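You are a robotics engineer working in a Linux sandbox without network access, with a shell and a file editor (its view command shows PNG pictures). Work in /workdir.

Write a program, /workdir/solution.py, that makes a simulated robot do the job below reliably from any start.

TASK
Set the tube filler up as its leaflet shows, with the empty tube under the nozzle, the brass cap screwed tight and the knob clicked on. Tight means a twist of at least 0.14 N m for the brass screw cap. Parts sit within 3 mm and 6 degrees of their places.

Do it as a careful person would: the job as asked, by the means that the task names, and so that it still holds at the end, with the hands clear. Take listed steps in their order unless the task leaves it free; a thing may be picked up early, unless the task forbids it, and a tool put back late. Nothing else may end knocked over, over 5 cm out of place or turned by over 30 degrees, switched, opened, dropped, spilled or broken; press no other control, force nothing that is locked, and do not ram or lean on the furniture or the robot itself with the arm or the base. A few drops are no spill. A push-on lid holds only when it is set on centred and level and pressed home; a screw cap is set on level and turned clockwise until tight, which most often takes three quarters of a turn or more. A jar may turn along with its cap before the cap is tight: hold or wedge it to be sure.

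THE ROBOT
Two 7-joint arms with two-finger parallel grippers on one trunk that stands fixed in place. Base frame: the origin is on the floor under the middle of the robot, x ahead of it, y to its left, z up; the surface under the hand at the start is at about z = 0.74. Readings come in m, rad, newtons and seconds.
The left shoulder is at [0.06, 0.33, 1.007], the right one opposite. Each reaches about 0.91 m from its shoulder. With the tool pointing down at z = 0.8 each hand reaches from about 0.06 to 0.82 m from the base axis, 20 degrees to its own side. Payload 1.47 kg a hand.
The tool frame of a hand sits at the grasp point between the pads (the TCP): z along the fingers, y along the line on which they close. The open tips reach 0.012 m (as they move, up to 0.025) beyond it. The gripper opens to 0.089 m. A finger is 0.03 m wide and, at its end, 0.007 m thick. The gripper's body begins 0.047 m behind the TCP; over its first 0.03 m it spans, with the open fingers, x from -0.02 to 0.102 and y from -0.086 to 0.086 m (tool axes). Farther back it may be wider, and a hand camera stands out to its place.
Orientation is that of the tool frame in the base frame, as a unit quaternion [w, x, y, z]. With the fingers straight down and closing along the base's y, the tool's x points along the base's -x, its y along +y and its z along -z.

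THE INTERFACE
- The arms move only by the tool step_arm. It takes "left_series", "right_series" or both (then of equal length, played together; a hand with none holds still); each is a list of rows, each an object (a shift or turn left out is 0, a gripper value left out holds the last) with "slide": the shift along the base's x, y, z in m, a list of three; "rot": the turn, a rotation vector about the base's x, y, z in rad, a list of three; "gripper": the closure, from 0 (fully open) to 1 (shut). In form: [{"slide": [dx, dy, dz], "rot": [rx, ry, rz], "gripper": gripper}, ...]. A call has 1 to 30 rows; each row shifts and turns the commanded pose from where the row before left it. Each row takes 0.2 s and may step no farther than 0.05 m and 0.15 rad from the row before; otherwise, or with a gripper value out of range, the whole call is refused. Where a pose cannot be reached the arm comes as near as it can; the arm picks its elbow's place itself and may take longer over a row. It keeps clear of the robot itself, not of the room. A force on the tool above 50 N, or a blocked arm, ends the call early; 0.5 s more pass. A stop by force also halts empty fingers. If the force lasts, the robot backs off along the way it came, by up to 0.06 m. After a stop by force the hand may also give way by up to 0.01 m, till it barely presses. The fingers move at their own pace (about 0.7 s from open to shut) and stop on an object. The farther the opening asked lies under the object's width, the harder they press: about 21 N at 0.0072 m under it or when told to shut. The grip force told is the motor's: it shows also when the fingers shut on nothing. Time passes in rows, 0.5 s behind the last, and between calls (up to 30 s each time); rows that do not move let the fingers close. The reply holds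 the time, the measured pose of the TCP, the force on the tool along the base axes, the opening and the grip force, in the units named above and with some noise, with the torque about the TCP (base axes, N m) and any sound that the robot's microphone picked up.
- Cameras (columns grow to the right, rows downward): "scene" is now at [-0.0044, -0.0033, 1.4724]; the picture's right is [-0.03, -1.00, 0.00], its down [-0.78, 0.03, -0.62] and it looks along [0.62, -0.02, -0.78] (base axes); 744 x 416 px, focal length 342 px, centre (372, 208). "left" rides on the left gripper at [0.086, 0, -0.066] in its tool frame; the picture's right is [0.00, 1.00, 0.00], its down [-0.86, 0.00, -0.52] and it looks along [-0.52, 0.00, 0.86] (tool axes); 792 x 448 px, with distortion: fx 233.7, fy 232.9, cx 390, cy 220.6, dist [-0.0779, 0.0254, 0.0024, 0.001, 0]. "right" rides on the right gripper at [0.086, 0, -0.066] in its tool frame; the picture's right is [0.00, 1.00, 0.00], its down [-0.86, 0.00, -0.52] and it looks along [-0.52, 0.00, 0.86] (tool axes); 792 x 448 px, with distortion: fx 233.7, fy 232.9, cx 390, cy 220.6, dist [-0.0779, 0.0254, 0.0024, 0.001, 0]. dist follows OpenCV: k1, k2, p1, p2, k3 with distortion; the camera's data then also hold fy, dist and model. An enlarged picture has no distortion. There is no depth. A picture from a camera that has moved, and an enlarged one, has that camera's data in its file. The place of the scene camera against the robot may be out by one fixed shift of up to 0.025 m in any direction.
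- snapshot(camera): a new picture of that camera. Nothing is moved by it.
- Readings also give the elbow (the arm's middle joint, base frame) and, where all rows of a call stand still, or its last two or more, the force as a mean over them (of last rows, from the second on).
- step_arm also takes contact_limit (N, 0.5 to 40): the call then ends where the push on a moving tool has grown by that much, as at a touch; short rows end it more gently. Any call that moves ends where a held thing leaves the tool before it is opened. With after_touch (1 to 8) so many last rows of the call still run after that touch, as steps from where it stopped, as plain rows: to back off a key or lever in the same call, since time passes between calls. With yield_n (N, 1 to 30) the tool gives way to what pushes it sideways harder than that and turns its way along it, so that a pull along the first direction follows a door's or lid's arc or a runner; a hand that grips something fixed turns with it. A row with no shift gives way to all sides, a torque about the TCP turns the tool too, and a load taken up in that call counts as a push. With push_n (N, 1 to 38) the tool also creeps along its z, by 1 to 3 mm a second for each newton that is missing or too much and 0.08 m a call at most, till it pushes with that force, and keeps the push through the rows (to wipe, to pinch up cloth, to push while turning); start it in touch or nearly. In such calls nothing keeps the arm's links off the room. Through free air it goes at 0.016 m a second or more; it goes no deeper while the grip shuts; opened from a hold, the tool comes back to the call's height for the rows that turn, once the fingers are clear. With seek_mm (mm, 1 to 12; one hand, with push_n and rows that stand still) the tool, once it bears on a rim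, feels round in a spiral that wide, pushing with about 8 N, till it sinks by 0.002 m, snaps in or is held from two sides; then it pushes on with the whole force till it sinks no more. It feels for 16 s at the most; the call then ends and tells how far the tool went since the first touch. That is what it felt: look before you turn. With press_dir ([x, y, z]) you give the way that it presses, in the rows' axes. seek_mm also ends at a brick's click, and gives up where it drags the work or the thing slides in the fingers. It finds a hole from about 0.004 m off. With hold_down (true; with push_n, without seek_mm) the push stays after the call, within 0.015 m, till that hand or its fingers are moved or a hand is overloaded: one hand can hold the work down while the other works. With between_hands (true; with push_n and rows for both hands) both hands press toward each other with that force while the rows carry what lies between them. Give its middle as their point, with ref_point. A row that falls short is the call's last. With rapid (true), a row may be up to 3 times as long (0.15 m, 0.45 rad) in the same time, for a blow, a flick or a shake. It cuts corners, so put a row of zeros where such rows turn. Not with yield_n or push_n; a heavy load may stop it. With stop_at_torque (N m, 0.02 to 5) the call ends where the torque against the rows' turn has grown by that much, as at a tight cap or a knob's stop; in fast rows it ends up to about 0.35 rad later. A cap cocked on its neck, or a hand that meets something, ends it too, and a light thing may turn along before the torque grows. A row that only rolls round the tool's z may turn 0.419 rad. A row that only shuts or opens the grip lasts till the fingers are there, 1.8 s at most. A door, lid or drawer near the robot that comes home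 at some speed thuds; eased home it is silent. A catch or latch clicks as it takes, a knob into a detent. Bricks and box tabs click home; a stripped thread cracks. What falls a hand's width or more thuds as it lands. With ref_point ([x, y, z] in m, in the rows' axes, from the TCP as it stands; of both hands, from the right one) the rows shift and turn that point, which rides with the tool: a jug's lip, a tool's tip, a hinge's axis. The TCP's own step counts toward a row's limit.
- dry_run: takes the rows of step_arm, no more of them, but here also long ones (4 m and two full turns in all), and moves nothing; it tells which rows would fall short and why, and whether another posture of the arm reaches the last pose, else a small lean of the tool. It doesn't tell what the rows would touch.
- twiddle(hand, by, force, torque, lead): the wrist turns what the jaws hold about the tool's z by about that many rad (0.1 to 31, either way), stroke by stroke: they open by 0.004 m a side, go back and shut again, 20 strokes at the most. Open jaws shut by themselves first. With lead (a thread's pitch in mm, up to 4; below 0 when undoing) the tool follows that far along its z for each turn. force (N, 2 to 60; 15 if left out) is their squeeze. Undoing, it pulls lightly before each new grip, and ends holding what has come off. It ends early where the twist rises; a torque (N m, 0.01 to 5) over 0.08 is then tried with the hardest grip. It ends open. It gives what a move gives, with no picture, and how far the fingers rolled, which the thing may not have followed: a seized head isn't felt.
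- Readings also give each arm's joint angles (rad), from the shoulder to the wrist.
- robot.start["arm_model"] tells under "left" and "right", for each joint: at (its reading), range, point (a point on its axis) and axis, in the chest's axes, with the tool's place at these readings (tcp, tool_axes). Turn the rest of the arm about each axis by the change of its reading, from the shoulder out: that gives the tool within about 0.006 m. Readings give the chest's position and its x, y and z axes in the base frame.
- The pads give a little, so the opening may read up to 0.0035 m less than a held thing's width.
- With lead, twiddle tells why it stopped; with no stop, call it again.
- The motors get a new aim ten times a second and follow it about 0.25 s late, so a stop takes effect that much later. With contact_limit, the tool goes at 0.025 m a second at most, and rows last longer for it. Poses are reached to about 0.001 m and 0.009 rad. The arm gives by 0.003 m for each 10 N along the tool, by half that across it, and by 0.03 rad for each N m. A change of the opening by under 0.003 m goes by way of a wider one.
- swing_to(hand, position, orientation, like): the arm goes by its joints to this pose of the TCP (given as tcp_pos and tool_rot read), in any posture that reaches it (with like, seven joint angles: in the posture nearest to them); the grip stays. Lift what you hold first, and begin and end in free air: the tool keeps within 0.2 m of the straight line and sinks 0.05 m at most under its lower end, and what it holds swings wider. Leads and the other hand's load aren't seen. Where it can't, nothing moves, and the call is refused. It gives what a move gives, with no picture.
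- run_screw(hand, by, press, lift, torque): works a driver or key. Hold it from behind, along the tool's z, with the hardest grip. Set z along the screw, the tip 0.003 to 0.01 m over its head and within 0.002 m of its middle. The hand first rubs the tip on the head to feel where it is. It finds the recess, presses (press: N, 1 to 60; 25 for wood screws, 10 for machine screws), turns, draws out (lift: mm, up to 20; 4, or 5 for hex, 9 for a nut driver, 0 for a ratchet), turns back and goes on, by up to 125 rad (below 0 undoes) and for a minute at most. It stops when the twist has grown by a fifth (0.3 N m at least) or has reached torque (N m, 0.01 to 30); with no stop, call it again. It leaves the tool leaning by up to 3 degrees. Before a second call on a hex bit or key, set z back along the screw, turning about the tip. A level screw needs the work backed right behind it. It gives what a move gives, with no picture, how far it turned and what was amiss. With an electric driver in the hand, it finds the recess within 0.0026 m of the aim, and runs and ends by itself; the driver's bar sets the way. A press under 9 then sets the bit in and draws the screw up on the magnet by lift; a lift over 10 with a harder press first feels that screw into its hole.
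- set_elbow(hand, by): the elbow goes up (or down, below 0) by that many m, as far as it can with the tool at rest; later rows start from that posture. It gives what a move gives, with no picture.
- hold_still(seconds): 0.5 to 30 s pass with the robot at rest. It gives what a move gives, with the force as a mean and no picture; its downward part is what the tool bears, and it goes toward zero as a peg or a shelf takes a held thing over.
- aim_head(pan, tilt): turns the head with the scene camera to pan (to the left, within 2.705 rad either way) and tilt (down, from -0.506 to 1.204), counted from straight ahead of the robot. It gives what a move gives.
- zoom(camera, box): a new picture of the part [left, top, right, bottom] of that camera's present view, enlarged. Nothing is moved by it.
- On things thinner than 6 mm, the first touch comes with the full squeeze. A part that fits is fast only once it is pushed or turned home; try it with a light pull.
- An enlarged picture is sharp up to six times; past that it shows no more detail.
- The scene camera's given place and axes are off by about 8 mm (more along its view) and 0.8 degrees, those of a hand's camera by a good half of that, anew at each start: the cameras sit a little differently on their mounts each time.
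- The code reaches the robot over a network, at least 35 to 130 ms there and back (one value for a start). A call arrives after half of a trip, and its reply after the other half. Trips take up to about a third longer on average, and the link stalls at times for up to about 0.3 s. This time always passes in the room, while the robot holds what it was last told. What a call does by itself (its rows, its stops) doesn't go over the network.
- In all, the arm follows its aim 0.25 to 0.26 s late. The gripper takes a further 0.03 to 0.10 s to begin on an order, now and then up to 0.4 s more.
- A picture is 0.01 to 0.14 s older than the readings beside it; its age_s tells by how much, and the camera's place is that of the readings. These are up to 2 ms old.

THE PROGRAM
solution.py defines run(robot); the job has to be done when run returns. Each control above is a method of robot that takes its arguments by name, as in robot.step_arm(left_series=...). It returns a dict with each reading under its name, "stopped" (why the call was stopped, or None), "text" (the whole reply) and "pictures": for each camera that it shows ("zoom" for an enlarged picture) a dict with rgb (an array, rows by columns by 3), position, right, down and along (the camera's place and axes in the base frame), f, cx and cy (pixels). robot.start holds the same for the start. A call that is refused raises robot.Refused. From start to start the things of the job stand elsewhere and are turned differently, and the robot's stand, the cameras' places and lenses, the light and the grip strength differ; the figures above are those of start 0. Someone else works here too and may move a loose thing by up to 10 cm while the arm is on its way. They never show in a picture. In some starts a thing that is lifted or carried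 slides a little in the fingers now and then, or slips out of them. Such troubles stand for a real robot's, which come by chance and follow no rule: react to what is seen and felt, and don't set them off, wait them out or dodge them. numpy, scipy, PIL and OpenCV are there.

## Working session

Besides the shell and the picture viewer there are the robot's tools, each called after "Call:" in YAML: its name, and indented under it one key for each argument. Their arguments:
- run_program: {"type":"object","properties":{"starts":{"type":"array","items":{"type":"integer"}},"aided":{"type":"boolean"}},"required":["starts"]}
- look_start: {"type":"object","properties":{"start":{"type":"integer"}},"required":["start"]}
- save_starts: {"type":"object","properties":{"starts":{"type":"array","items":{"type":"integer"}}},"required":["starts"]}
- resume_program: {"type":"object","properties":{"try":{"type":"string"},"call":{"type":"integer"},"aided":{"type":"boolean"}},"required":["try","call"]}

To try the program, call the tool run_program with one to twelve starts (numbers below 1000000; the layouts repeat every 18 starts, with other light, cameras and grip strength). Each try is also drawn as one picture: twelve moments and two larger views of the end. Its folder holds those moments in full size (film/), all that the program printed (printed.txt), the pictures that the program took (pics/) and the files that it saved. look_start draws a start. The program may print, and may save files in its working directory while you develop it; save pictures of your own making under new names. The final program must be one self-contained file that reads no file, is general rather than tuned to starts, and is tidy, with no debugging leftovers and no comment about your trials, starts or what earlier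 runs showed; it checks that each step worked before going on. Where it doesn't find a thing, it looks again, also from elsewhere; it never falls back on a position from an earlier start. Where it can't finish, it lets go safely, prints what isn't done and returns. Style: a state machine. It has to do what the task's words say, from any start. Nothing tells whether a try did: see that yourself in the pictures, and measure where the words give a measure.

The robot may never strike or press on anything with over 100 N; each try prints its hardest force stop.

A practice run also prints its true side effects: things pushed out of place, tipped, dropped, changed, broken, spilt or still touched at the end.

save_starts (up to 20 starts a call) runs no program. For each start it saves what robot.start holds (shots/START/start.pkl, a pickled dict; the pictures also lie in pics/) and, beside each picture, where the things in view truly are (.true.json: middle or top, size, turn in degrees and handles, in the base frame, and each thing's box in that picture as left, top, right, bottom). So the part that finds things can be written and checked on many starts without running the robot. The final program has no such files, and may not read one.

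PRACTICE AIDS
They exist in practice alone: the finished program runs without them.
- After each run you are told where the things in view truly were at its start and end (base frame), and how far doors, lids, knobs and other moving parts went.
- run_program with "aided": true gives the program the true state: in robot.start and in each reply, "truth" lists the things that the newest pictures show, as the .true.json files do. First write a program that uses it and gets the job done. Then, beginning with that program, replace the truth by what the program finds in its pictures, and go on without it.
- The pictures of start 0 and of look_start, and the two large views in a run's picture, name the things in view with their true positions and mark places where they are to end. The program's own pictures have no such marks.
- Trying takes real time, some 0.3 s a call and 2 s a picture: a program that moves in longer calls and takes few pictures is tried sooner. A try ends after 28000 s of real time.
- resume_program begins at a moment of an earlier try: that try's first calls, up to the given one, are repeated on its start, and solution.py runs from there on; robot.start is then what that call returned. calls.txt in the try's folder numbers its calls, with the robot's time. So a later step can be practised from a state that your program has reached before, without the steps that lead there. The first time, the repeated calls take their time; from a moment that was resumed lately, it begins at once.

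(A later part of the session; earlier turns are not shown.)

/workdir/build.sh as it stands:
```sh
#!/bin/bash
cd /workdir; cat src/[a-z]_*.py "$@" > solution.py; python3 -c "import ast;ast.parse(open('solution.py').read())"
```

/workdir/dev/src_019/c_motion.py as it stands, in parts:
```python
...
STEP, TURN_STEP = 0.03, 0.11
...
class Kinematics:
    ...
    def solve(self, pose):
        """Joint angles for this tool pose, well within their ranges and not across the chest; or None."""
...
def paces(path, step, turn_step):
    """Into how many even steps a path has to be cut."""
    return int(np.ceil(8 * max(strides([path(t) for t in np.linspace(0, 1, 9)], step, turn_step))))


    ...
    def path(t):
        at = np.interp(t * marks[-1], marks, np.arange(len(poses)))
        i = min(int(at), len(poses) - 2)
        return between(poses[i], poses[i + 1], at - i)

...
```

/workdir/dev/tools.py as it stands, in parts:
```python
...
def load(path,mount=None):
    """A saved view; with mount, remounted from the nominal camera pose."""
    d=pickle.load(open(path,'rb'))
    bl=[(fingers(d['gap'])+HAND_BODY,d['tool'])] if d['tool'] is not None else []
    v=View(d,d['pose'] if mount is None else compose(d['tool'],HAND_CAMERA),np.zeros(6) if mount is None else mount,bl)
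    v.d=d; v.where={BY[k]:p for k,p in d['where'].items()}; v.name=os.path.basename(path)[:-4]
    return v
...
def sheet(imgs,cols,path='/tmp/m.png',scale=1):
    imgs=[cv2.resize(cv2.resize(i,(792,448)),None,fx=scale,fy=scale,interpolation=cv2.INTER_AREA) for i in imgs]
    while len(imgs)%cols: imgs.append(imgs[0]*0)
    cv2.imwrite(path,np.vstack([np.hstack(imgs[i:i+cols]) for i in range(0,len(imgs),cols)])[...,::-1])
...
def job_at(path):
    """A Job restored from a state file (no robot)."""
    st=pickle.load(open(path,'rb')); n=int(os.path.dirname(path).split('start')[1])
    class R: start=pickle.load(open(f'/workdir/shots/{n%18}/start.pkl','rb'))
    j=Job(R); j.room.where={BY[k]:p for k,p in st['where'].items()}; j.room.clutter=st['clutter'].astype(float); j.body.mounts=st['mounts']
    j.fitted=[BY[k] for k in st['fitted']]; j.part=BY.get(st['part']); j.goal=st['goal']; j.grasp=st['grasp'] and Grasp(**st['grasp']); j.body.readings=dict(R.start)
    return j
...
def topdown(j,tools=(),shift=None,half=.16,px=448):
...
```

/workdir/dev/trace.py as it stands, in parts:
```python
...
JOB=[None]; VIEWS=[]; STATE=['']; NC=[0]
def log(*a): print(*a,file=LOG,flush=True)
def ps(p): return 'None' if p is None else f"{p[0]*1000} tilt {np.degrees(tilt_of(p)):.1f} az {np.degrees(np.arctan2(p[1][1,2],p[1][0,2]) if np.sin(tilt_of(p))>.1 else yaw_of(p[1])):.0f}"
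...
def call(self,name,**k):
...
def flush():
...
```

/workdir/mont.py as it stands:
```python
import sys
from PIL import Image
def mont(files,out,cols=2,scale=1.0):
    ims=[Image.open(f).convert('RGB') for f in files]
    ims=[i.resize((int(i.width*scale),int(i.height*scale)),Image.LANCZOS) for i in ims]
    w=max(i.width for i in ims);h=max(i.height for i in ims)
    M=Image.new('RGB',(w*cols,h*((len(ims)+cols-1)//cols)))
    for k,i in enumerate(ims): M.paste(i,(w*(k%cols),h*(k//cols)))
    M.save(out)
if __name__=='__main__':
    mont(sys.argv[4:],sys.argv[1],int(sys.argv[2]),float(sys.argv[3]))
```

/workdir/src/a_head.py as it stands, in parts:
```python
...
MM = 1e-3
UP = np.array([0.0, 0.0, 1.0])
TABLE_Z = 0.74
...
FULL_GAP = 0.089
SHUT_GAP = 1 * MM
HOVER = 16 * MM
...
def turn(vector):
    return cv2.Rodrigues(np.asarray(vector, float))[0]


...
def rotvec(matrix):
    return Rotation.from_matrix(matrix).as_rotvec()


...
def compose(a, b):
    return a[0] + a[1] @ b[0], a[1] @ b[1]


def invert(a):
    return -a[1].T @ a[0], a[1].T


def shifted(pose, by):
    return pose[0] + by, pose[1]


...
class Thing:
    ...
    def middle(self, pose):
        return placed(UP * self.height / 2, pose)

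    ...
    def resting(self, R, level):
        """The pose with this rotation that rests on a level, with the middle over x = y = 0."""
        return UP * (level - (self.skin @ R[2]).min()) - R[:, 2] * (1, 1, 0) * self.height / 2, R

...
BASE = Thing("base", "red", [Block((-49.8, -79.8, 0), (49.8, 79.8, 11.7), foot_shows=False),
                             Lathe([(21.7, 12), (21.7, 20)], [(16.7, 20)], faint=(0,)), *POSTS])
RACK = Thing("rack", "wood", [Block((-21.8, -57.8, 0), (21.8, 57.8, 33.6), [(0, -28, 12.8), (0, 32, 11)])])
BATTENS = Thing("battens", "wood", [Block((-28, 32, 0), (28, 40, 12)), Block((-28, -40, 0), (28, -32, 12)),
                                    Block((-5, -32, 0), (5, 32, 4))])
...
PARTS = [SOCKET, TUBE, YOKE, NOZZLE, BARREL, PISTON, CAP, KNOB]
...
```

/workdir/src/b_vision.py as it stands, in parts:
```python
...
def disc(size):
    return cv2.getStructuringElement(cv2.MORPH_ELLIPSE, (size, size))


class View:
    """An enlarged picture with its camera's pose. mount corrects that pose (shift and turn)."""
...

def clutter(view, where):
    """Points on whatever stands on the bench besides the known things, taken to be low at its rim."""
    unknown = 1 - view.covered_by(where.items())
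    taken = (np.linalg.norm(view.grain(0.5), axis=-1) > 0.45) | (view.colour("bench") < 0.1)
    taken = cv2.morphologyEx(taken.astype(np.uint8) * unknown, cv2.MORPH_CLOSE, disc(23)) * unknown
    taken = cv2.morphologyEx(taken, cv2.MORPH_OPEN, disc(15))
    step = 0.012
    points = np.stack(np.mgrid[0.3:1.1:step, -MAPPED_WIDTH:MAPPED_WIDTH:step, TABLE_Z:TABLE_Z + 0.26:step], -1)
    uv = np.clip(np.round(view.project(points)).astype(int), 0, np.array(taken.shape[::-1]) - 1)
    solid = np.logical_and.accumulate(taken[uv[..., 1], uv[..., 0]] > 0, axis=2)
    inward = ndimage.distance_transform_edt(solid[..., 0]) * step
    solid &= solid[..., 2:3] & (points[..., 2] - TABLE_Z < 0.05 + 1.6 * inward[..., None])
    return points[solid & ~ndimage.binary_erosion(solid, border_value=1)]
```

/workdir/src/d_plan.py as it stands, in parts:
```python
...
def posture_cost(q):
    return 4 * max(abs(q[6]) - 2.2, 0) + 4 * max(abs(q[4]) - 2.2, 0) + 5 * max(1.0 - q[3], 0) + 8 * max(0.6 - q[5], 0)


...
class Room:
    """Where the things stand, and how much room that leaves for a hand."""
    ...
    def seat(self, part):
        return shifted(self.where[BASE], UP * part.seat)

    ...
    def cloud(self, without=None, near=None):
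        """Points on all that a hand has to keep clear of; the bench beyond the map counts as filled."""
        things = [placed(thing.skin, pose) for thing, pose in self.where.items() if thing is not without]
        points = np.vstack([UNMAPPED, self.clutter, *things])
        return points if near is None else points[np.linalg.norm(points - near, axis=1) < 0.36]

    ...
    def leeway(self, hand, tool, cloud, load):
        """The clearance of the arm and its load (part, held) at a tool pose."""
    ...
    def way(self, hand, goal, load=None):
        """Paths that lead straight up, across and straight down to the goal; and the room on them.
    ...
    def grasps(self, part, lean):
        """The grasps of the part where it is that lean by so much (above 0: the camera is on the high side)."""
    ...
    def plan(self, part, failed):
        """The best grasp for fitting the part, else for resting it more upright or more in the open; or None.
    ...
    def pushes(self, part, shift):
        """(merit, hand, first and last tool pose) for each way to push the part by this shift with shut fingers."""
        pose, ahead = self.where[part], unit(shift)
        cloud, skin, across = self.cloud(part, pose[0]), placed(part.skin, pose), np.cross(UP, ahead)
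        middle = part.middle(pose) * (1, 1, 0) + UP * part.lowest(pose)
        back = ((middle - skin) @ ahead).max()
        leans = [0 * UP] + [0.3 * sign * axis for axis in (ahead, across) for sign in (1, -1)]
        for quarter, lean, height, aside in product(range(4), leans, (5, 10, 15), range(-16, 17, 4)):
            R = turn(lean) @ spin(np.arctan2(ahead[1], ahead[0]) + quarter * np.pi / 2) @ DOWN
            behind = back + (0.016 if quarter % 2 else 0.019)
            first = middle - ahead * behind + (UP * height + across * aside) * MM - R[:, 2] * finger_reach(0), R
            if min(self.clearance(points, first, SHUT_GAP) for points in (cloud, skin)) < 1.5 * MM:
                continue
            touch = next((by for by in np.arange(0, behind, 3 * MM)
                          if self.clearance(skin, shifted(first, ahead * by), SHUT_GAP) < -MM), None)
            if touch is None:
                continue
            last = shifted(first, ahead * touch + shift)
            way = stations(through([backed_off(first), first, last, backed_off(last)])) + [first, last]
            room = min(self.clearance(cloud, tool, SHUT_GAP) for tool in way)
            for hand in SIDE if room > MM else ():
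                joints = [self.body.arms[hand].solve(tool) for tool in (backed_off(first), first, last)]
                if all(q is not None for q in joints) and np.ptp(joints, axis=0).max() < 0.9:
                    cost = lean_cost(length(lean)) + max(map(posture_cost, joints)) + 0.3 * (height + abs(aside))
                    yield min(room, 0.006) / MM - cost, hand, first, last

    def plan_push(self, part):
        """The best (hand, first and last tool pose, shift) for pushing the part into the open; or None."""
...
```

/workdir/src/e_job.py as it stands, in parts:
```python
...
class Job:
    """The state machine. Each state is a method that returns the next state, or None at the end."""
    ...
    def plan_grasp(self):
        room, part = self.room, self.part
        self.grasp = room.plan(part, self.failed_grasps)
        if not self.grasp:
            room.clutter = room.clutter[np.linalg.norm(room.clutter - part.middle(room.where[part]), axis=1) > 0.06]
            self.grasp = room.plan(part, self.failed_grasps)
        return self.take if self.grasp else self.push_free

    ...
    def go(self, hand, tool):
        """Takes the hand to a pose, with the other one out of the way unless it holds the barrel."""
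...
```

View /tmp/m2.png

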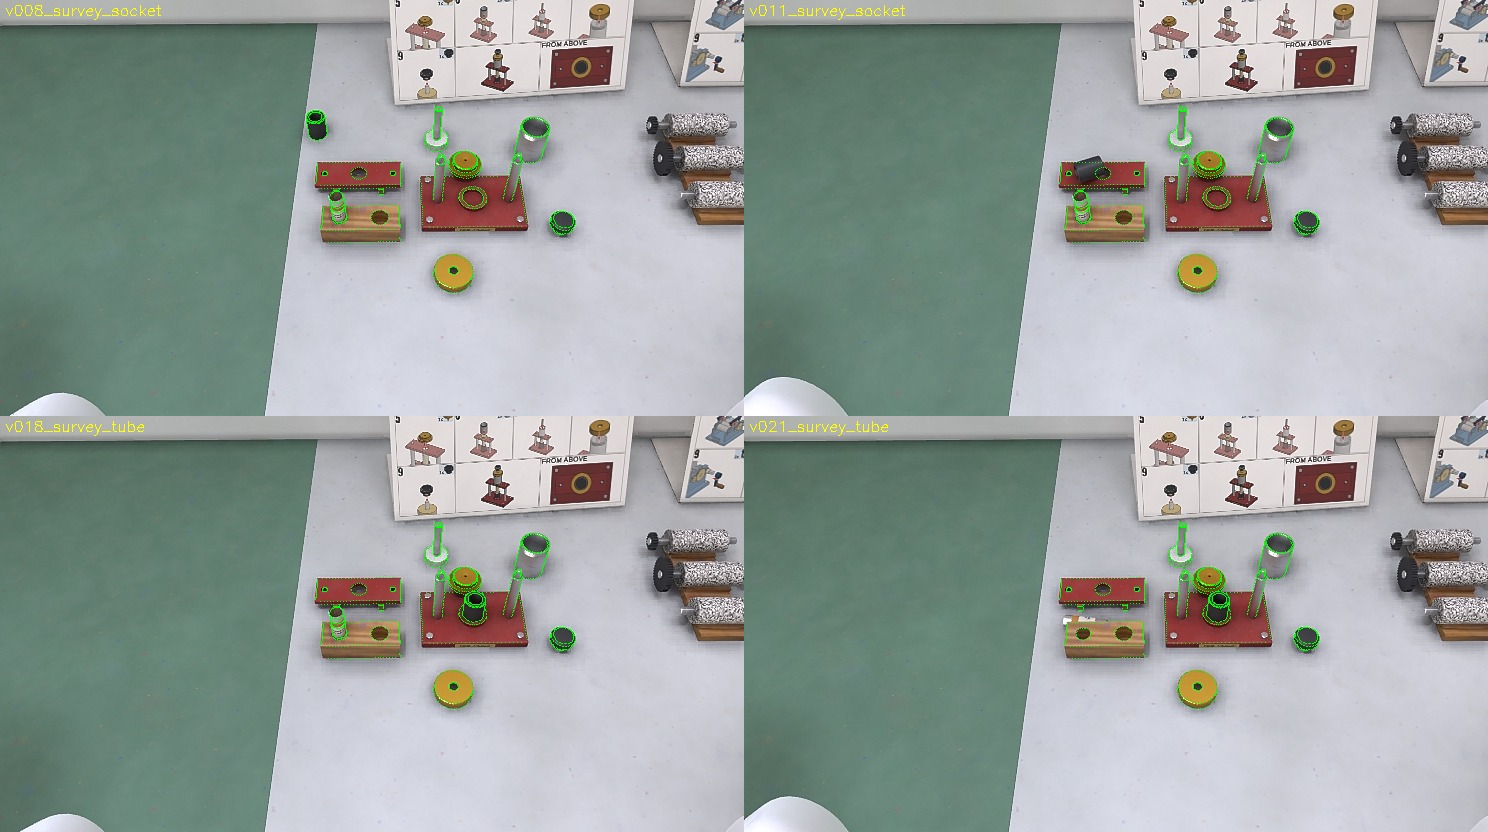

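```bash
cd /workdir && cat > /tmp/pt2.py <<'E'
from dev.tools import *
for f in ['runs/020_start27/state_0157_plan_grasp.pkl',sorted(glob.glob('runs/020_start28/state_*plan_grasp.pkl'))[-1],'runs/020_start30/state_0167_plan_grasp.pkl']:
    j=job_at(f); r=j.room; p=j.part; print(f,ps(r.where[p]))
    r.clutter = r.clutter[np.linalg.norm(r.clutter - p.middle(r.where[p]), axis=1) > 0.12]
    for gz in (76,62,50,40,30,22):
        p.grip=gz*MM; t=time.time(); gs=[g for lean in np.arange(-.45,1,.15) for g in r.grasps(p,lean)]; g=max(gs,key=lambda g:g.merit,default=None)
        print(gz,len(gs),g and (g.hand,g.kind,round(g.merit,1),g.tool[1][:,2]),round(time.time()-t,1))
E
python3 /tmp/pt2.py
```

```text
runs/020_start27/state_0157_plan_grasp.pkl [549.7 146.4 750. ] tilt 90.0 az -95
76 0 None 1.2
62 0 None 1.2
50 0 None 1.2
40 0 None 1.2
30 0 None 1.4
22 0 None 1.4
runs/020_start28/state_0543_plan_grasp.pkl [517.5  51.2 750. ] tilt 90.0 az -8
76 0 None 1.3
62 0 None 1.2
50 0 None 1.3
40 0 None 1.2
30 0 None 1.1
22 0 None 1.1
runs/020_start30/state_0167_plan_grasp.pkl [517.3  55.2 750. ] tilt 90.0 az 81
76 0 None 1.0
62 0 None 1.1
50 0 None 1.1
40 0 None 1.2
30 0 None 1.3
22 0 None 1.3
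```

```bash
cd /workdir && python3 - <<'E'
exec(open('/tmp/sub.py').read()) if False else None
open('/tmp/sub.py','w').write('''
def sub(path, old, new):
    s=open(path).read(); assert s.count(old)==1,(path,old,s.count(old)); open(path,'w').write(s.replace(old,new))
A,B,C,D,J=[f'/workdir/src/{n}.py' for n in ('a_head','b_vision','c_motion','d_plan','e_job')]
''')
exec(open('/tmp/sub.py').read())
sub(D,"range(-16, 17, 4)):","range(-20, 21, 4)):")
sub(D,"[0.3 * sign * axis for axis in (ahead, across) for sign in (1, -1)]","[by * axis for axis in (ahead, across) for by in (0.15, -0.15, 0.35, -0.35)]")
sub(B,'''def clutter(view, where):
    """Points on whatever stands on the bench besides the known things, taken to be low at its rim."""''','''def clutter(view, where, least=15):
    """Points on whatever stands on the bench besides the known things, taken to be low at its rim.

    What is narrower than least (pixels) is left out."""''')
sub(B,"cv2.MORPH_OPEN, disc(15))","cv2.MORPH_OPEN, disc(least))")
sub(J,'''            room.clutter = room.clutter[np.linalg.norm(room.clutter - part.middle(room.where[part]), axis=1) > 0.06]
''','''            bulky = clutter(self.last_view, room.where, 35)
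            room.clutter = bulky[np.linalg.norm(bulky - part.middle(room.where[part]), axis=1) > 0.06]
''')
E
cat > /tmp/pt.py <<'E'
from dev.tools import *
imgs=[]
for f in ['runs/020_start27/state_0157_plan_grasp.pkl',sorted(glob.glob('runs/020_start28/state_*plan_grasp.pkl'))[-1],'runs/020_start30/state_0167_plan_grasp.pkl']:
    j=job_at(f); r=j.room; p=j.part; print(f,ps(r.where[p]))
    v=load(sorted(glob.glob(os.path.dirname(f)+'/v*survey*.pkl'))[-1]); b=clutter(v,r.where,35); print(len(r.clutter),len(b))
    r.clutter = b[np.linalg.norm(b - p.middle(r.where[p]), axis=1) > 0.06]
    t=time.time(); push=r.plan_push(p); print(time.time()-t)
    h,a,b,s=push; print(h,a[0]*1000,b[0]*1000,s*1000,'lean',a[1][:,2],'x',a[1][:,0]); imgs.append(topdown(j,[(a,SHUT_GAP),(b,SHUT_GAP)],s,half=.3))
    r.where[p]=shifted(r.where[p],s); g=r.plan(p,[]); print('then grasp',g and (g.hand,g.kind,g.merit))
sheet(imgs,2)
E
python3 /tmp/pt.py
```

```text
runs/020_start27/state_0157_plan_grasp.pkl [549.7 146.4 750. ] tilt 90.0 az -95
4175 3583
1.0209934711456299
left [553.235  44.608 780.1  ] [524.99  201.079 780.1  ] [-26.646 147.614   0.   ] lean [ 0.  0. -1.] x [ 0.178 -0.984  0.   ]
then grasp ('left', ('left', np.float64(-0.82), np.float64(0.005), -0.008, 0), np.float64(0.38214369485354904))
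runs/020_start28/state_0543_plan_grasp.pkl [517.5  51.2 750. ] tilt 90.0 az -8
4470 3963
0.754849910736084
left [499.449  37.293 779.818] [635.15   18.475 779.818] [108.957 -15.109   0.   ] lean [-0.021 -0.148 -0.989] x [-0.136 -0.979  0.149]
then grasp ('left', ('left', np.float64(1.57), np.float64(0.005), 0, 0), np.float64(17.875311505859347))
runs/020_start30/state_0167_plan_grasp.pkl [517.3  55.2 750. ] tilt 90.0 az 81
4326 3475
5.484373569488525
right [533.996  35.933 770.1  ] [522.012 151.312 770.1  ] [-11.364 109.411   0.   ] lean [ 0.  0. -1.] x [-0.103  0.995  0.   ]
then grasp ('left', ('left', np.float64(-0.67), np.float64(0.005), -0.008, 0), np.float64(-4.1152509440396114))
```

View /tmp/m.png

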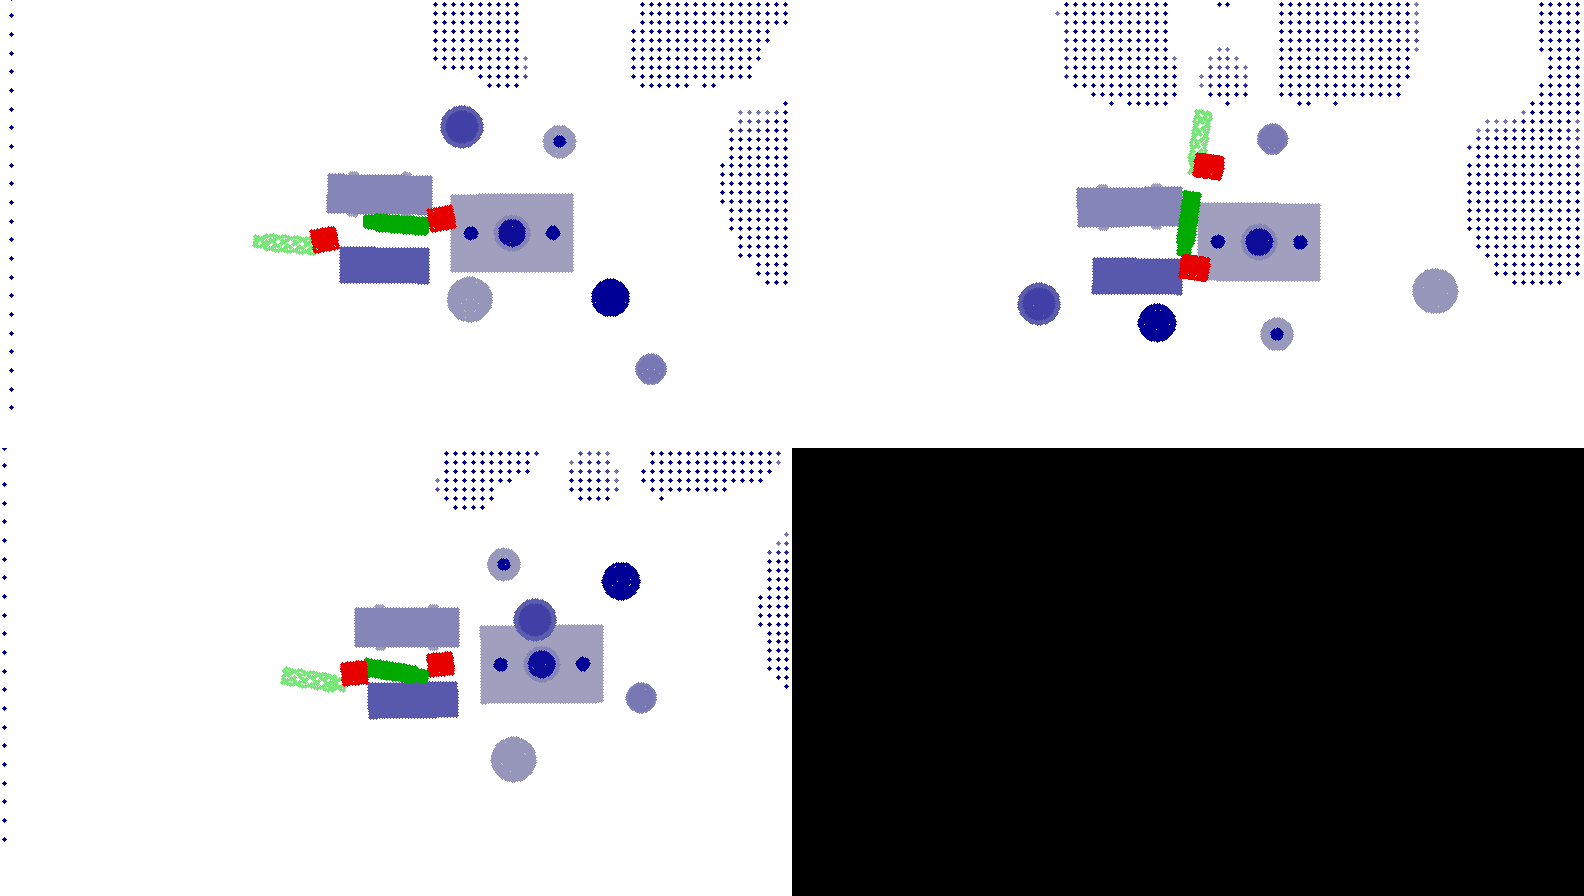

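```bash
cd /workdir && python3 - <<'E'
exec(open('/tmp/sub.py').read())
sub(B,"def clutter(view, where, least=15):","def clutter(view, where, least=0):")
sub(B,"What is narrower than least (pixels) is left out.","What covers fewer pixels than least is left out.")
sub(B,"""    taken = cv2.morphologyEx(taken, cv2.MORPH_OPEN, disc(least))
""","""    _, blob, stats, _ = cv2.connectedComponentsWithStats(cv2.morphologyEx(taken, cv2.MORPH_OPEN, disc(15)))
    taken = (blob > 0) & (stats[blob, cv2.CC_STAT_AREA] > least)
""")
sub(B,"taken[uv[..., 1], uv[..., 0]] > 0, axis=2)","taken[uv[..., 1], uv[..., 0]], axis=2)")
sub(J,"room.where, 35)","room.where, 2500)")
E
sed -i 's/r.where,35)/r.where,2500)/' /tmp/pt.py; python3 /tmp/pt.py
cat > dev/drops.py <<'E'


# ================= development only: drops each part once, to practise the recovery
DROPPED=set(); SEED=[0]; DROP_PARTS=PARTS; TILTED=0.25
_carry=Job.carry
def carry(self):
    part,body,g=self.part,self.body,self.grasp
    if part in DROPPED or part not in DROP_PARTS: return _carry(self)
    DROPPED.add(part); rng=np.random.default_rng([PARTS.index(part),SEED[0],int(abs(body.robot.start['left_tcp_pos'][0])*1e4),int(abs(body.robot.start['right_tcp_pos'][1])*1e4)])
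    here=compose(body.pose(g.hand),g.held); seat=self.room.seat(part); opened={'gripper':float(np.clip(1-(part.width+.012)/FULL_GAP,0,1))}
    if rng.random()>TILTED:
        fitting=self.room.fitting(g.hand,part,g.held)
        if not fitting: return _carry(self)
        over=shifted(fitting[1],UP*(part.entry-part.seat+HOVER)); paths,_=self.room.way(g.hand,compose(over,invert(g.held)),(part,g.held))
        poses=[body.pose(g.hand)]
        for p in paths:
            n=paces(p,STEP,TURN_STEP); poses+=[p(t) for t in np.arange(1,n+1)/n]
        k=int(rng.integers(0,max(len(poses)-3,1))); poses=poses[:k+4]
        rows=[{"slide":(b[0]-a[0]).tolist(),"rot":rotvec(b[1]@a[1].T).tolist()} for a,b in zip(poses,poses[1:])]
        rows[min(k,len(rows)-1)].update(opened); log('   DROP',part.name,ps(compose(poses[k],g.held)),k)
        body.rows(g.hand,rows); body.call('hold_still',seconds=1.0); return _carry(self)
    for k in range(60):
        tilt=rng.uniform(0.3,1.0); a=rng.uniform(0,2*np.pi); R=turn([tilt*np.cos(a),tilt*np.sin(a),0])@here[1]
        t=rng.uniform(0.1,1.0); xy=(here[0]+(seat[0]-here[0])*t+rng.normal(0,.02,3))*(1,1,0)
        pose=shifted(part.resting(R,TABLE_Z+rng.uniform(.04,.1)+k*.003),xy); tool=compose(pose,invert(g.held))
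        q=body.arms[g.hand].solve(tool)
        if q is not None and posture_cost(q)<1 and self.room.leeway(g.hand,tool,self.room.cloud(),(part,g.held))>.02: break
    else: return _carry(self)
    self.go(g.hand,tool); log('   DROP',part.name,ps(pose))
    body.rows(g.hand,[opened])
    body.call('hold_still',seconds=1.0)
carry.__name__='carry'; Job.carry=carry
E
cat >> dev/trace.py <<'E'
_pp=Room.plan_push
def plan_push(self,part):
    r=_pp(self,part); log('   push',r and (r[0],r[1][0]*1000,r[2][0]*1000,r[3]*1000,r[1][1][:,2])); return r
Room.plan_push=plan_push
E
cat > dev/e10.py <<'E'

def run(robot):
    import pickle,glob
    n=int(open('/workdir/dev/resume.txt').read().split()[0]); f=open('/workdir/dev/resume.txt').read().split()[1]
    st0=pickle.load(open(f'/workdir/shots/{n%18}/start.pkl','rb')); st=pickle.load(open(f,'rb')); BY={t.name:t for t in [BASE,RACK,BATTENS,*PARTS]}
    class R:
        start=dict(st0,**{k:v for k,v in robot.start.items() if k!='pictures'}); Refused=robot.Refused
        def __getattr__(s,n): return getattr(robot,n)
    j=Job(R()); JOB[0]=j; j.room.where={BY[k]:p for k,p in st['where'].items()}; j.room.clutter=st['clutter'].astype(float); j.body.mounts=st['mounts']; j.calibrated=st['cal']
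    j.fitted=[BY[k] for k in st['fitted']]; j.upset={BY[k] for k in st['upset']}; j.part=BY.get(st['part']); j.bench_box=st['box']; j.earlier_places={BY[k]:p for k,p in st['first'].items()}; j.cap_tight=st['tight']
    j.body.call('hold_still',seconds=.5); j.body.lenses['scene']=j.body.call('snapshot',camera='scene')['pictures']['scene']
    fs=sorted(glob.glob(f.rsplit('/',1)[0]+'/v*.pkl')); call=int(f.rsplit('/',1)[1][6:10])
    ds=[(a,pickle.load(open(a,'rb'))) for a,b in zip(fs,fs[1:]) if 'survey' in a and 'examine' in b]; d=[d for a,d in ds if d['call']<=call][-1]; j.earlier_view=View(d,d['pose'],np.zeros(6))
    target=j.part
    def start(): return j.recover
    def choose(c=j.choose): return None if target in j.fitted else c()
    j.find_base,j.choose=start,choose
    try: j.run()
    except Exception: log(traceback.format_exc()); print(traceback.format_exc()[-600:])
    flush(); log('END',j.body.readings['clock'],time.process_time())
E
echo "27 /workdir/runs/020_start27/state_0157_plan_grasp.pkl" > dev/resume.txt; ./build.sh dev/trace.py dev/e10.py
```

```text
runs/020_start27/state_0157_plan_grasp.pkl [549.7 146.4 750. ] tilt 90.0 az -95
4175 4208
1.0579583644866943
left [553.235  44.608 780.1  ] [524.99  201.079 780.1  ] [-26.646 147.614   0.   ] lean [ 0.  0. -1.] x [ 0.178 -0.984  0.   ]
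then grasp ('left', ('left', np.float64(-0.82), np.float64(0.005), -0.008, 0), np.float64(0.38214369485354904))
runs/020_start28/state_0543_plan_grasp.pkl [517.5  51.2 750. ] tilt 90.0 az -8
4470 4467
5.891625165939331
right [499.449  37.293 779.818] [625.245  19.848 779.818] [ 99.052 -13.736   0.   ] lean [-0.021 -0.148 -0.989] x [ 0.136  0.979 -0.149]
then grasp ('right', ('right', np.float64(-1.57), np.float64(0.005), 0, 0), np.float64(13.048974679641729))
runs/020_start30/state_0167_plan_grasp.pkl [517.3  55.2 750. ] tilt 90.0 az 81
4326 4223
5.462221145629883
right [533.996  35.933 770.1  ] [522.012 151.312 770.1  ] [-11.364 109.411   0.   ] lean [ 0.  0. -1.] x [-0.103  0.995  0.   ]
then grasp ('left', ('left', np.float64(-0.67), np.float64(0.005), -0.008, 0), np.float64(-4.1152509440396114))
```

Call:
resume_program:
  try: "020_start27"
  call: 157

```text
start 27: the program ran to its end; ended at 673 s after 82 calls; force stops 0; side effects: none; picture: runs/022_start27/film.png
truly, at the start (base frame, m): tube socket middle [0.611, 0.235, 0.761], turned 87.0 degrees; empty paint tube middle [0.489, 0.152, 0.785], turned -90.0 degrees; yoke middle [0.584, 0.128, 0.756], turned -90.0 degrees; brass nozzle middle [0.677, 0.019, 0.76], turned -51.0 degrees; steel barrel middle [0.45, -0.183, 0.771], turned 7.0 degrees; piston middle [0.659, -0.111, 0.781], turned 2.0 degrees; brass screw cap middle [0.445, 0.005, 0.747], turned -83.0 degrees; palm knob middle [0.355, -0.239, 0.752], turned 30.0 degrees
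truly, at the end (base frame, m): tube socket middle [0.534, -0.05, 0.775], turned 83.0 degrees; empty paint tube middle [0.534, -0.05, 0.8], turned 150.0 degrees; yoke middle [0.586, 0.127, 0.756], turned -93.0 degrees; brass nozzle middle [0.677, 0.019, 0.76], turned -51.0 degrees; steel barrel middle [0.45, -0.183, 0.771], turned 7.0 degrees; piston middle [0.659, -0.111, 0.781], turned 2.0 degrees; brass screw cap middle [0.445, 0.005, 0.747], turned -83.0 degrees; palm knob middle [0.355, -0.239, 0.752], turned 30.0 degrees; brass-gear roll middle [0.527, -0.43, 0.774], turned -90.0 degrees; two-gear roll middle [0.599, -0.425, 0.774], turned -90.0 degrees
```

```bash
cd /workdir && grep -v "^      #" runs/022_start27/log.txt | cut -c1-230; grep -A12 "== push_free" runs/022_start27/log.txt | grep "^      #" | cut -c1-200; echo "28 /workdir/runs/020_start28/state_0543_plan_grasp.pkl" > dev/resume.txt
```

```text
== recover empty tube #2 t=406.8 cpu=0
== choose empty tube #6 t=420.4 cpu=0
== survey empty tube #6 t=420.4 cpu=0
== study empty tube #7 t=420.4 cpu=1
   recognise ['v001', 'v002'] [0.56, 0.36] [549.73 147.02 750.  ] tilt 90.0 az -95 believed [549.71 146.39 750.  ] tilt 90.0 az -95
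== plan_grasp empty tube #15 t=437.9 cpu=47
== push_free empty tube #15 t=437.9 cpu=50
   push ('left', array([553.26,  45.24, 780.1 ]), array([526.78, 191.87, 780.1 ]), array([-24.88, 137.77,   0.  ]), array([ 0.,  0., -1.]))
== study empty tube #24 t=491.2 cpu=51
   recognise ['v003', 'v004'] [0.47, 0.61] [532.33 220.22 750.  ] tilt 90.0 az -98 believed [532.98 239.75 750.  ] tilt 90.0 az -95
== plan_grasp empty tube #33 t=509.3 cpu=109
== push_free empty tube #33 t=509.3 cpu=112
   push ('left', array([533.7 , 117.97, 770.1 ]), array([544.58, 193.19, 770.1 ]), array([10.03, 69.28,  0.  ]), array([ 0.,  0., -1.]))
== study empty tube #41 t=562.5 cpu=115
   recognise ['v005', 'v006'] [0.48, 0.65] [510.89 288.16 750.  ] tilt 90.0 az -75 believed [542.02 287.2  750.  ] tilt 90.0 az -98
== plan_grasp empty tube #50 t=578.5 cpu=173
== take empty tube #50 t=578.5 cpu=177
   reached empty tube right kind ('right', np.float64(-0.82), np.float64(0.005), -0.008, 0) lean 0.75 yaw -1.30 merit 1.6 [510.74 288.55 750.  ] tilt 90.0 az -74 0.55 held [37.36  0.   62.18]
== carry empty tube #65 t=640.9 cpu=177
   sight v008 0.55 held [36.53 -0.03 63.15] slid [-0.76 -0.23  0.78] pose [535.79 -50.13 812.8 ] tilt 0.5 az -15 stack [ 0.04 -0.1  -0.  ]
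== insert empty tube #70 t=649.2 cpu=179
   lower True height 1.2 [ 0.31 -0.76]
== release empty tube #73 t=657.2 cpu=179
   placed v009 True 0.53 [ 0.08 -1.13  0.82] tilt 0.4
== accept empty tube #77 t=661.5 cpu=180
END 673.4 179.588084912
      #16 469.3 step_arm l n1  [537.1 108.5 828.7] F [0.2, -0.4, -1.4] gap 0.0 19.9 q [-0.   2.1  0.   0.6  0.4] 
      #17 471.0 step_arm l n5  [536.5 108.2 910.2] F [0.2, 0.2, -0.3] gap 0.0 20.3 q [-0.   2.1  0.   0.8  0.4] 
      #18 474.6 step_arm l n15  [554.1  45.3 909.6] F [0.0, 0.3, -0.6] gap 0.0 19.7 q [ 0.1  1.7 -0.   1.  -0.8] 
      #19 475.6 step_arm l n2  [552.6  44.9 849.2] F [-0.2, 0.3, -0.2] gap 0.0 19.3 q [ 0.1  1.8 -0.1  0.9 -0.8] 
      #20 478.8 step_arm l n13 {'contact_limit': 4} [554.1  45.6 809. ] F [0.1, -0.7, -0.4] gap 0.0 20.2 q [ 0.1  1.8 -0.1  0.8 -0.8] 
      #21 481.4 step_arm l n10 {'contact_limit': 4} [553.4  45.6 780.7] F [0.2, -0.5, 1.0] gap 0.0 20.1 q [ 0.1  1.8 -0.1  0.8 -0.8] 
      #22 487.9 step_arm l n30 {'contact_limit': 6} [535.5 147.  782.4] F [-0.1, 0.9, 1.6] gap 0.0 20.3 q [ 0.1  2.1 -0.1  0.7 -1. ] ['stopped in row 30 (left hand): the force on the tool changed by a
      #23 488.9 step_arm l n1  [534.7 145.  783.3] F [0.0, -0.1, 3.2] gap 0.0118 0.1 q [ 0.1  2.1 -0.1  0.6 -1. ] 
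      #24 491.2 step_arm l n9  [535.  146.7 851.3] F [-1.1, 0.0, -1.1] gap 0.0118 0.0 q [ 0.1  2.1 -0.   0.8 -1. ] 
      #25 492.7 step_arm l n1  [535.  146.6 851. ] F [0.6, 0.4, 1.2] gap 0.0889 0.2 q [ 0.1  2.1 -0.   0.8 -1. ] 
      #34 540.8 step_arm l n1  [529.7 196.  829.7] F [-0.7, -0.5, -0.1] gap 0.0 22.7 q [ 0.2  2.1 -0.1  0.7 -1.2] 
      #35 541.6 step_arm l n1  [528.9 195.2 839.5] F [0.3, 0.5, -0.6] gap 0.0 22.7 q [ 0.2  2.1 -0.1  0.8 -1.2] 
      #36 548.1 step_arm l n30  [534.3 118.8 840.8] F [0.1, -0.5, -0.2] gap 0.0 23.1 q [-0.2  2.   0.1  0.8  1.8] 
      #37 551.3 step_arm l n13 {'contact_limit': 4} [533.3 117.8 798.4] F [0.3, -0.5, -0.4] gap 0.0 23.0 q [-0.2  2.   0.1  0.7  1.8] 
      #38 553.8 step_arm l n10 {'contact_limit': 4} [532.6 117.8 768.9] F [0.2, -0.3, -0.9] gap 0.0 21.9 q [-0.2  2.   0.1  0.6  1.8] 
      #39 558.8 step_arm l n22 {'contact_limit': 6} [545.  194.1 772.2] F [0.9, -0.2, 0.3] gap 0.0 23.3 q [-0.2  2.1  0.2  0.6  1.6] 
      #40 560.1 step_arm l n1  [545.1 194.  772.2] F [1.0, 0.1, 0.3] gap 0.012 0.0 q [-0.2  2.1  0.2  0.6  1.6] 
      #41 562.5 step_arm l n9  [545.1 193.5 841.2] F [0.7, -0.5, -0.6] gap 0.012 0.1 q [-0.2  2.1  0.1  0.8  1.6] 
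      #42 564.0 step_arm l n1  [545.1 193.6 841. ] F [-0.2, -0.2, -0.2] gap 0.0883 0.0 q [-0.2  2.1  0.1  0.8  1.6] 
      #43 566.9 step_arm l n11  [534.  248.6 841.6] F [0.1, -0.3, 0.5] gap 0.0883 0.0 q [-0.4  2.2  0.1  0.8  2.4] 
```

Call:
resume_program:
  try: "020_start28"
  call: 543

```text
start 28: the program ran to its end; ended at 2756 s after 243 calls; force stops 0; side effects: none; picture: runs/023_start28/film.png
truly, at the start (base frame, m): tube socket middle [0.661, 0.092, 0.761], turned -138.0 degrees; empty paint tube middle [0.489, 0.152, 0.785], turned -90.0 degrees; yoke middle [0.584, 0.128, 0.756], turned -90.0 degrees; brass nozzle middle [0.452, 0.254, 0.76], turned -28.0 degrees; steel barrel middle [0.425, 0.093, 0.771], turned -132.0 degrees; piston middle [0.407, -0.073, 0.781], turned -126.0 degrees; brass screw cap middle [0.466, -0.291, 0.747], turned -164.0 degrees; palm knob middle [0.677, -0.068, 0.752], turned -157.0 degrees; brass-gear roll middle [0.527, -0.43, 0.774], turned -90.0 degrees; two-gear roll middle [0.599, -0.425, 0.774], turned -90.0 degrees
truly, at the end (base frame, m): tube socket middle [0.534, -0.05, 0.775], turned 146.0 degrees; empty paint tube middle [0.554, 0.06, 0.749], turned 90.0 degrees; yoke middle [0.585, 0.138, 0.756], turned -93.0 degrees; brass nozzle middle [0.452, 0.254, 0.76], turned -28.0 degrees; steel barrel middle [0.425, 0.093, 0.771], turned -132.0 degrees; piston middle [0.407, -0.073, 0.781], turned -126.0 degrees; brass screw cap middle [0.466, -0.291, 0.747], turned -164.0 degrees; palm knob middle [0.677, -0.068, 0.752], turned -157.0 degrees; brass-gear roll middle [0.527, -0.43, 0.774], turned -90.0 degrees; two-gear roll middle [0.599, -0.425, 0.774], turned -90.0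 degrees
push_free: there is no way to get at the empty tube
Not done: fitting the empty tube, fitting the yoke, fitting the brass nozzle, fitting the steel barrel, fitting the piston, fitting the brass screw cap, fitting the palm knob, tightening the cap
```

```bash
cd /workdir && grep -v "^      #" runs/023_start28/log.txt | grep -v "^== " | cut -c1-230; grep -A12 "== push_free" runs/023_start28/log.txt | grep "^      #" | grep contact | cut -c1-230 | head -14;  python3 mont.py /tmp/m.png 3 0.66 $(ls runs/023_start28/v*study*.jpg | head -12)
```

```text
   recognise ['v001', 'v002'] [0.6, 0.51] [517.68  51.06 750.  ] tilt 90.0 az -8 believed [517.53  51.19 750.  ] tilt 90.0 az -8
   push ('right', array([499.65,  37.09, 779.82]), array([625.52,  20.15, 779.82]), array([ 99.11, -13.34,   0.  ]), array([-0.02, -0.15, -0.99]))
   recognise ['v003', 'v004'] [0.61, 0.59] [523.14  57.13 750.  ] tilt 90.0 az -10 believed [553.71  46.21 750.  ] tilt 90.0 az -8
   push ('left', array([621.3 ,  32.04, 770.1 ]), array([605.54,  34.76, 770.1 ]), array([-9.85,  1.7 ,  0.  ]), array([ 0.,  0., -1.]))
   recognise ['v005', 'v006'] [0.52, 0.49] [512.35  60.18 750.  ] tilt 90.0 az -12 believed [514.71  58.59 750.  ] tilt 90.0 az -10
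   push ('left', array([611.77,  35.38, 775.1 ]), array([595.8 ,  34.43, 775.1 ]), array([-9.98, -0.59,  0.  ]), array([ 0.,  0., -1.]))
   recognise ['v007', 'v008'] [0.62, 0.41] [514.66  58.85 750.  ] tilt 90.0 az -10 believed [506.04  59.8  750.  ] tilt 90.0 az -12
   push ('left', array([617.08,  45.46, 780.1 ]), array([588.2 ,  42.84, 780.1 ]), array([-19.92,  -1.81,   0.  ]), array([ 0.,  0., -1.]))
   recognise ['v009', 'v010'] [0.64, 0.56] [515.1   58.94 750.  ] tilt 90.0 az -6 believed [513.24  58.72 750.  ] tilt 90.0 az -10
   push ('left', array([614.74,  40.6 , 780.1 ]), array([588.88,  43.28, 780.1 ]), array([-19.89,   2.06,   0.  ]), array([ 0.,  0., -1.]))
   recognise ['v011', 'v012'] [0.64, 0.51] [513.89  59.35 750.  ] tilt 90.0 az -5 believed [512.51  59.21 750.  ] tilt 90.0 az -6
   push ('left', array([613.63,  39.43, 780.1 ]), array([577.74,  42.26, 780.1 ]), array([-29.91,   2.37,   0.  ]), array([ 0.,  0., -1.]))
   recognise ['v013', 'v014'] [0.69, 0.53] [512.69  60.61 750.  ] tilt 90.0 az -3 believed [484.91  61.64 750.  ] tilt 90.0 az -5
   push ('left', array([612.93,  43.39, 780.1 ]), array([566.99,  45.77, 780.1 ]), array([-39.95,   2.07,   0.  ]), array([ 0.,  0., -1.]))
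   recognise ['v015', 'v016'] [0.63, 0.5] [512.94  61.54 750.  ] tilt 90.0 az -3 believed [473.78  62.62 750.  ] tilt 90.0 az -3
   push ('left', array([613.09,  43.79, 780.1 ]), array([577.15,  45.85, 780.1 ]), array([-29.95,   1.71,   0.  ]), array([ 0.,  0., -1.]))
   recognise ['v017', 'v018'] [0.69, 0.25] [512.9   61.32 750.  ] tilt 90.0 az -2 believed [511.96  61.59 750.  ] tilt 90.0 az -3
   push ('left', array([614.04,  38.42, 769.82]), array([598.04,  38.88, 769.82]), array([-10.  ,   0.29,   0.  ]), array([-0.15,  0.  , -0.99]))
   recognise ['v019', 'v020'] [0.66, 0.39] [517.79  59.46 750.  ] tilt 90.0 az -0 believed [506.62  61.5  750.  ] tilt 90.0 az -2
   push ('left', array([615.63,  38.71, 780.1 ]), array([573.63,  39.03, 780.1 ]), array([-30.  ,   0.23,   0.  ]), array([ 0.,  0., -1.]))
   recognise ['v021', 'v022'] [0.55, 0.55] [514.24  60.3  750.  ] tilt 90.0 az -1 believed [488.8   59.69 750.  ] tilt 90.0 az -0
   push ('left', array([605.92,  25.01, 780.1 ]), array([530.78,  45.95, 780.1 ]), array([-28.9 ,   8.05,   0.  ]), array([ 0.,  0., -1.]))
   recognise ['v023', 'v024'] [0.67, 0.52] [514.02  60.55 750.  ] tilt 90.0 az -0 believed [514.24  60.3  750.  ] tilt 90.0 az -1
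!! TROUBLE there is no way to get at the empty tube
END 2755.5 550.227885649
      #25 2013.2 step_arm r n13 {'contact_limit': 4} [499.1  39.4 808.4] F [1.0, 0.5, 0.2] gap 0.0 22.3 q [ 0.6  1.6 -0.5  1.1 -0.4] ['stops so far: 1']
      #26 2015.8 step_arm r n10 {'contact_limit': 4} [499.8  37.2 780.4] F [0.5, 1.5, 2.5] gap 0.0 22.3 q [ 0.6  1.6 -0.6  1.1 -0.4] ['stops so far: 1']
      #27 2020.4 step_arm r n30 {'contact_limit': 6} [562.6  29.7 779.9] F [-1.5, -0.6, 0.1] gap 0.0 22.8 q [ 0.5  1.4 -0.6  1.2 -0.5] ['stops so far: 1', 'stopped in row 20 (right hand): the force on the tool changed by as much a
      #45 2090.6 step_arm l n13 {'contact_limit': 4} [622.3  32.8 797.2] F [1.1, 0.7, -0.8] gap 0.0 22.5 q [ 0.   1.4 -0.   0.9  0.3] ['stops so far: 1']
      #46 2093.0 step_arm l n9 {'contact_limit': 4} [622.5  32.3 769. ] F [-0.8, 0.3, 0.0] gap 0.0 22.4 q [ 0.   1.5 -0.   0.9  0.3] ['stops so far: 1']
      #47 2095.0 step_arm l n7 {'contact_limit': 6} [604.7  33.7 770.6] F [0.9, -0.6, -0.1] gap 0.0 22.7 q [ 0.   1.6 -0.   0.9  0.4] ['stops so far: 1']
      #66 2165.6 step_arm l n13 {'contact_limit': 4} [611.7  34.7 802.3] F [0.2, 0.1, -0.1] gap 0.0 22.8 q [-0.4  1.5  0.3  1.   1.9] ['stops so far: 1']
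      #67 2168.0 step_arm l n9 {'contact_limit': 4} [611.3  36.1 775.1] F [-0.2, 0.6, -0.3] gap 0.0 22.5 q [-0.4  1.5  0.4  0.9  1.9] ['stops so far: 1']
      #68 2169.8 step_arm l n6 {'contact_limit': 6} [598.5  34.5 777.6] F [3.5, -1.1, 1.2] gap 0.0 22.7 q [-0.4  1.6  0.4  0.9  1.9] ['stops so far: 1']
      #85 2234.3 step_arm l n13 {'contact_limit': 4} [617.7  45.1 808.3] F [1.1, 0.6, 0.2] gap 0.0 22.8 q [-0.1  1.5  0.1  0.9  0.5] ['stops so far: 1']
      #86 2236.9 step_arm l n10 {'contact_limit': 4} [616.1  44.7 780.1] F [0.7, -0.2, -1.1] gap 0.0 22.4 q [-0.1  1.5  0.1  0.9  0.5] ['stops so far: 1']
      #87 2238.8 step_arm l n9 {'contact_limit': 6} [606.5  43.9 783.1] F [0.9, -1.3, 0.5] gap 0.0 22.6 q [-0.1  1.6  0.1  0.8  0.5] ['stops so far: 1', 'stopped in row 6 (left hand): the force on the tool changed by as much as wa
      #105 2295.3 step_arm l n13 {'contact_limit': 4} [615.6  40.7 808.2] F [-0.1, -0.3, -0.7] gap 0.0 20.0 q [ 0.1  1.5 -0.1  0.9  0.4] ['stops so far: 1']
      #106 2297.9 step_arm l n10 {'contact_limit': 4} [614.3  40.3 780.2] F [0.1, 0.3, 0.1] gap 0.0 20.5 q [ 0.1  1.5 -0.1  0.9  0.4] ['stops so far: 1']
```

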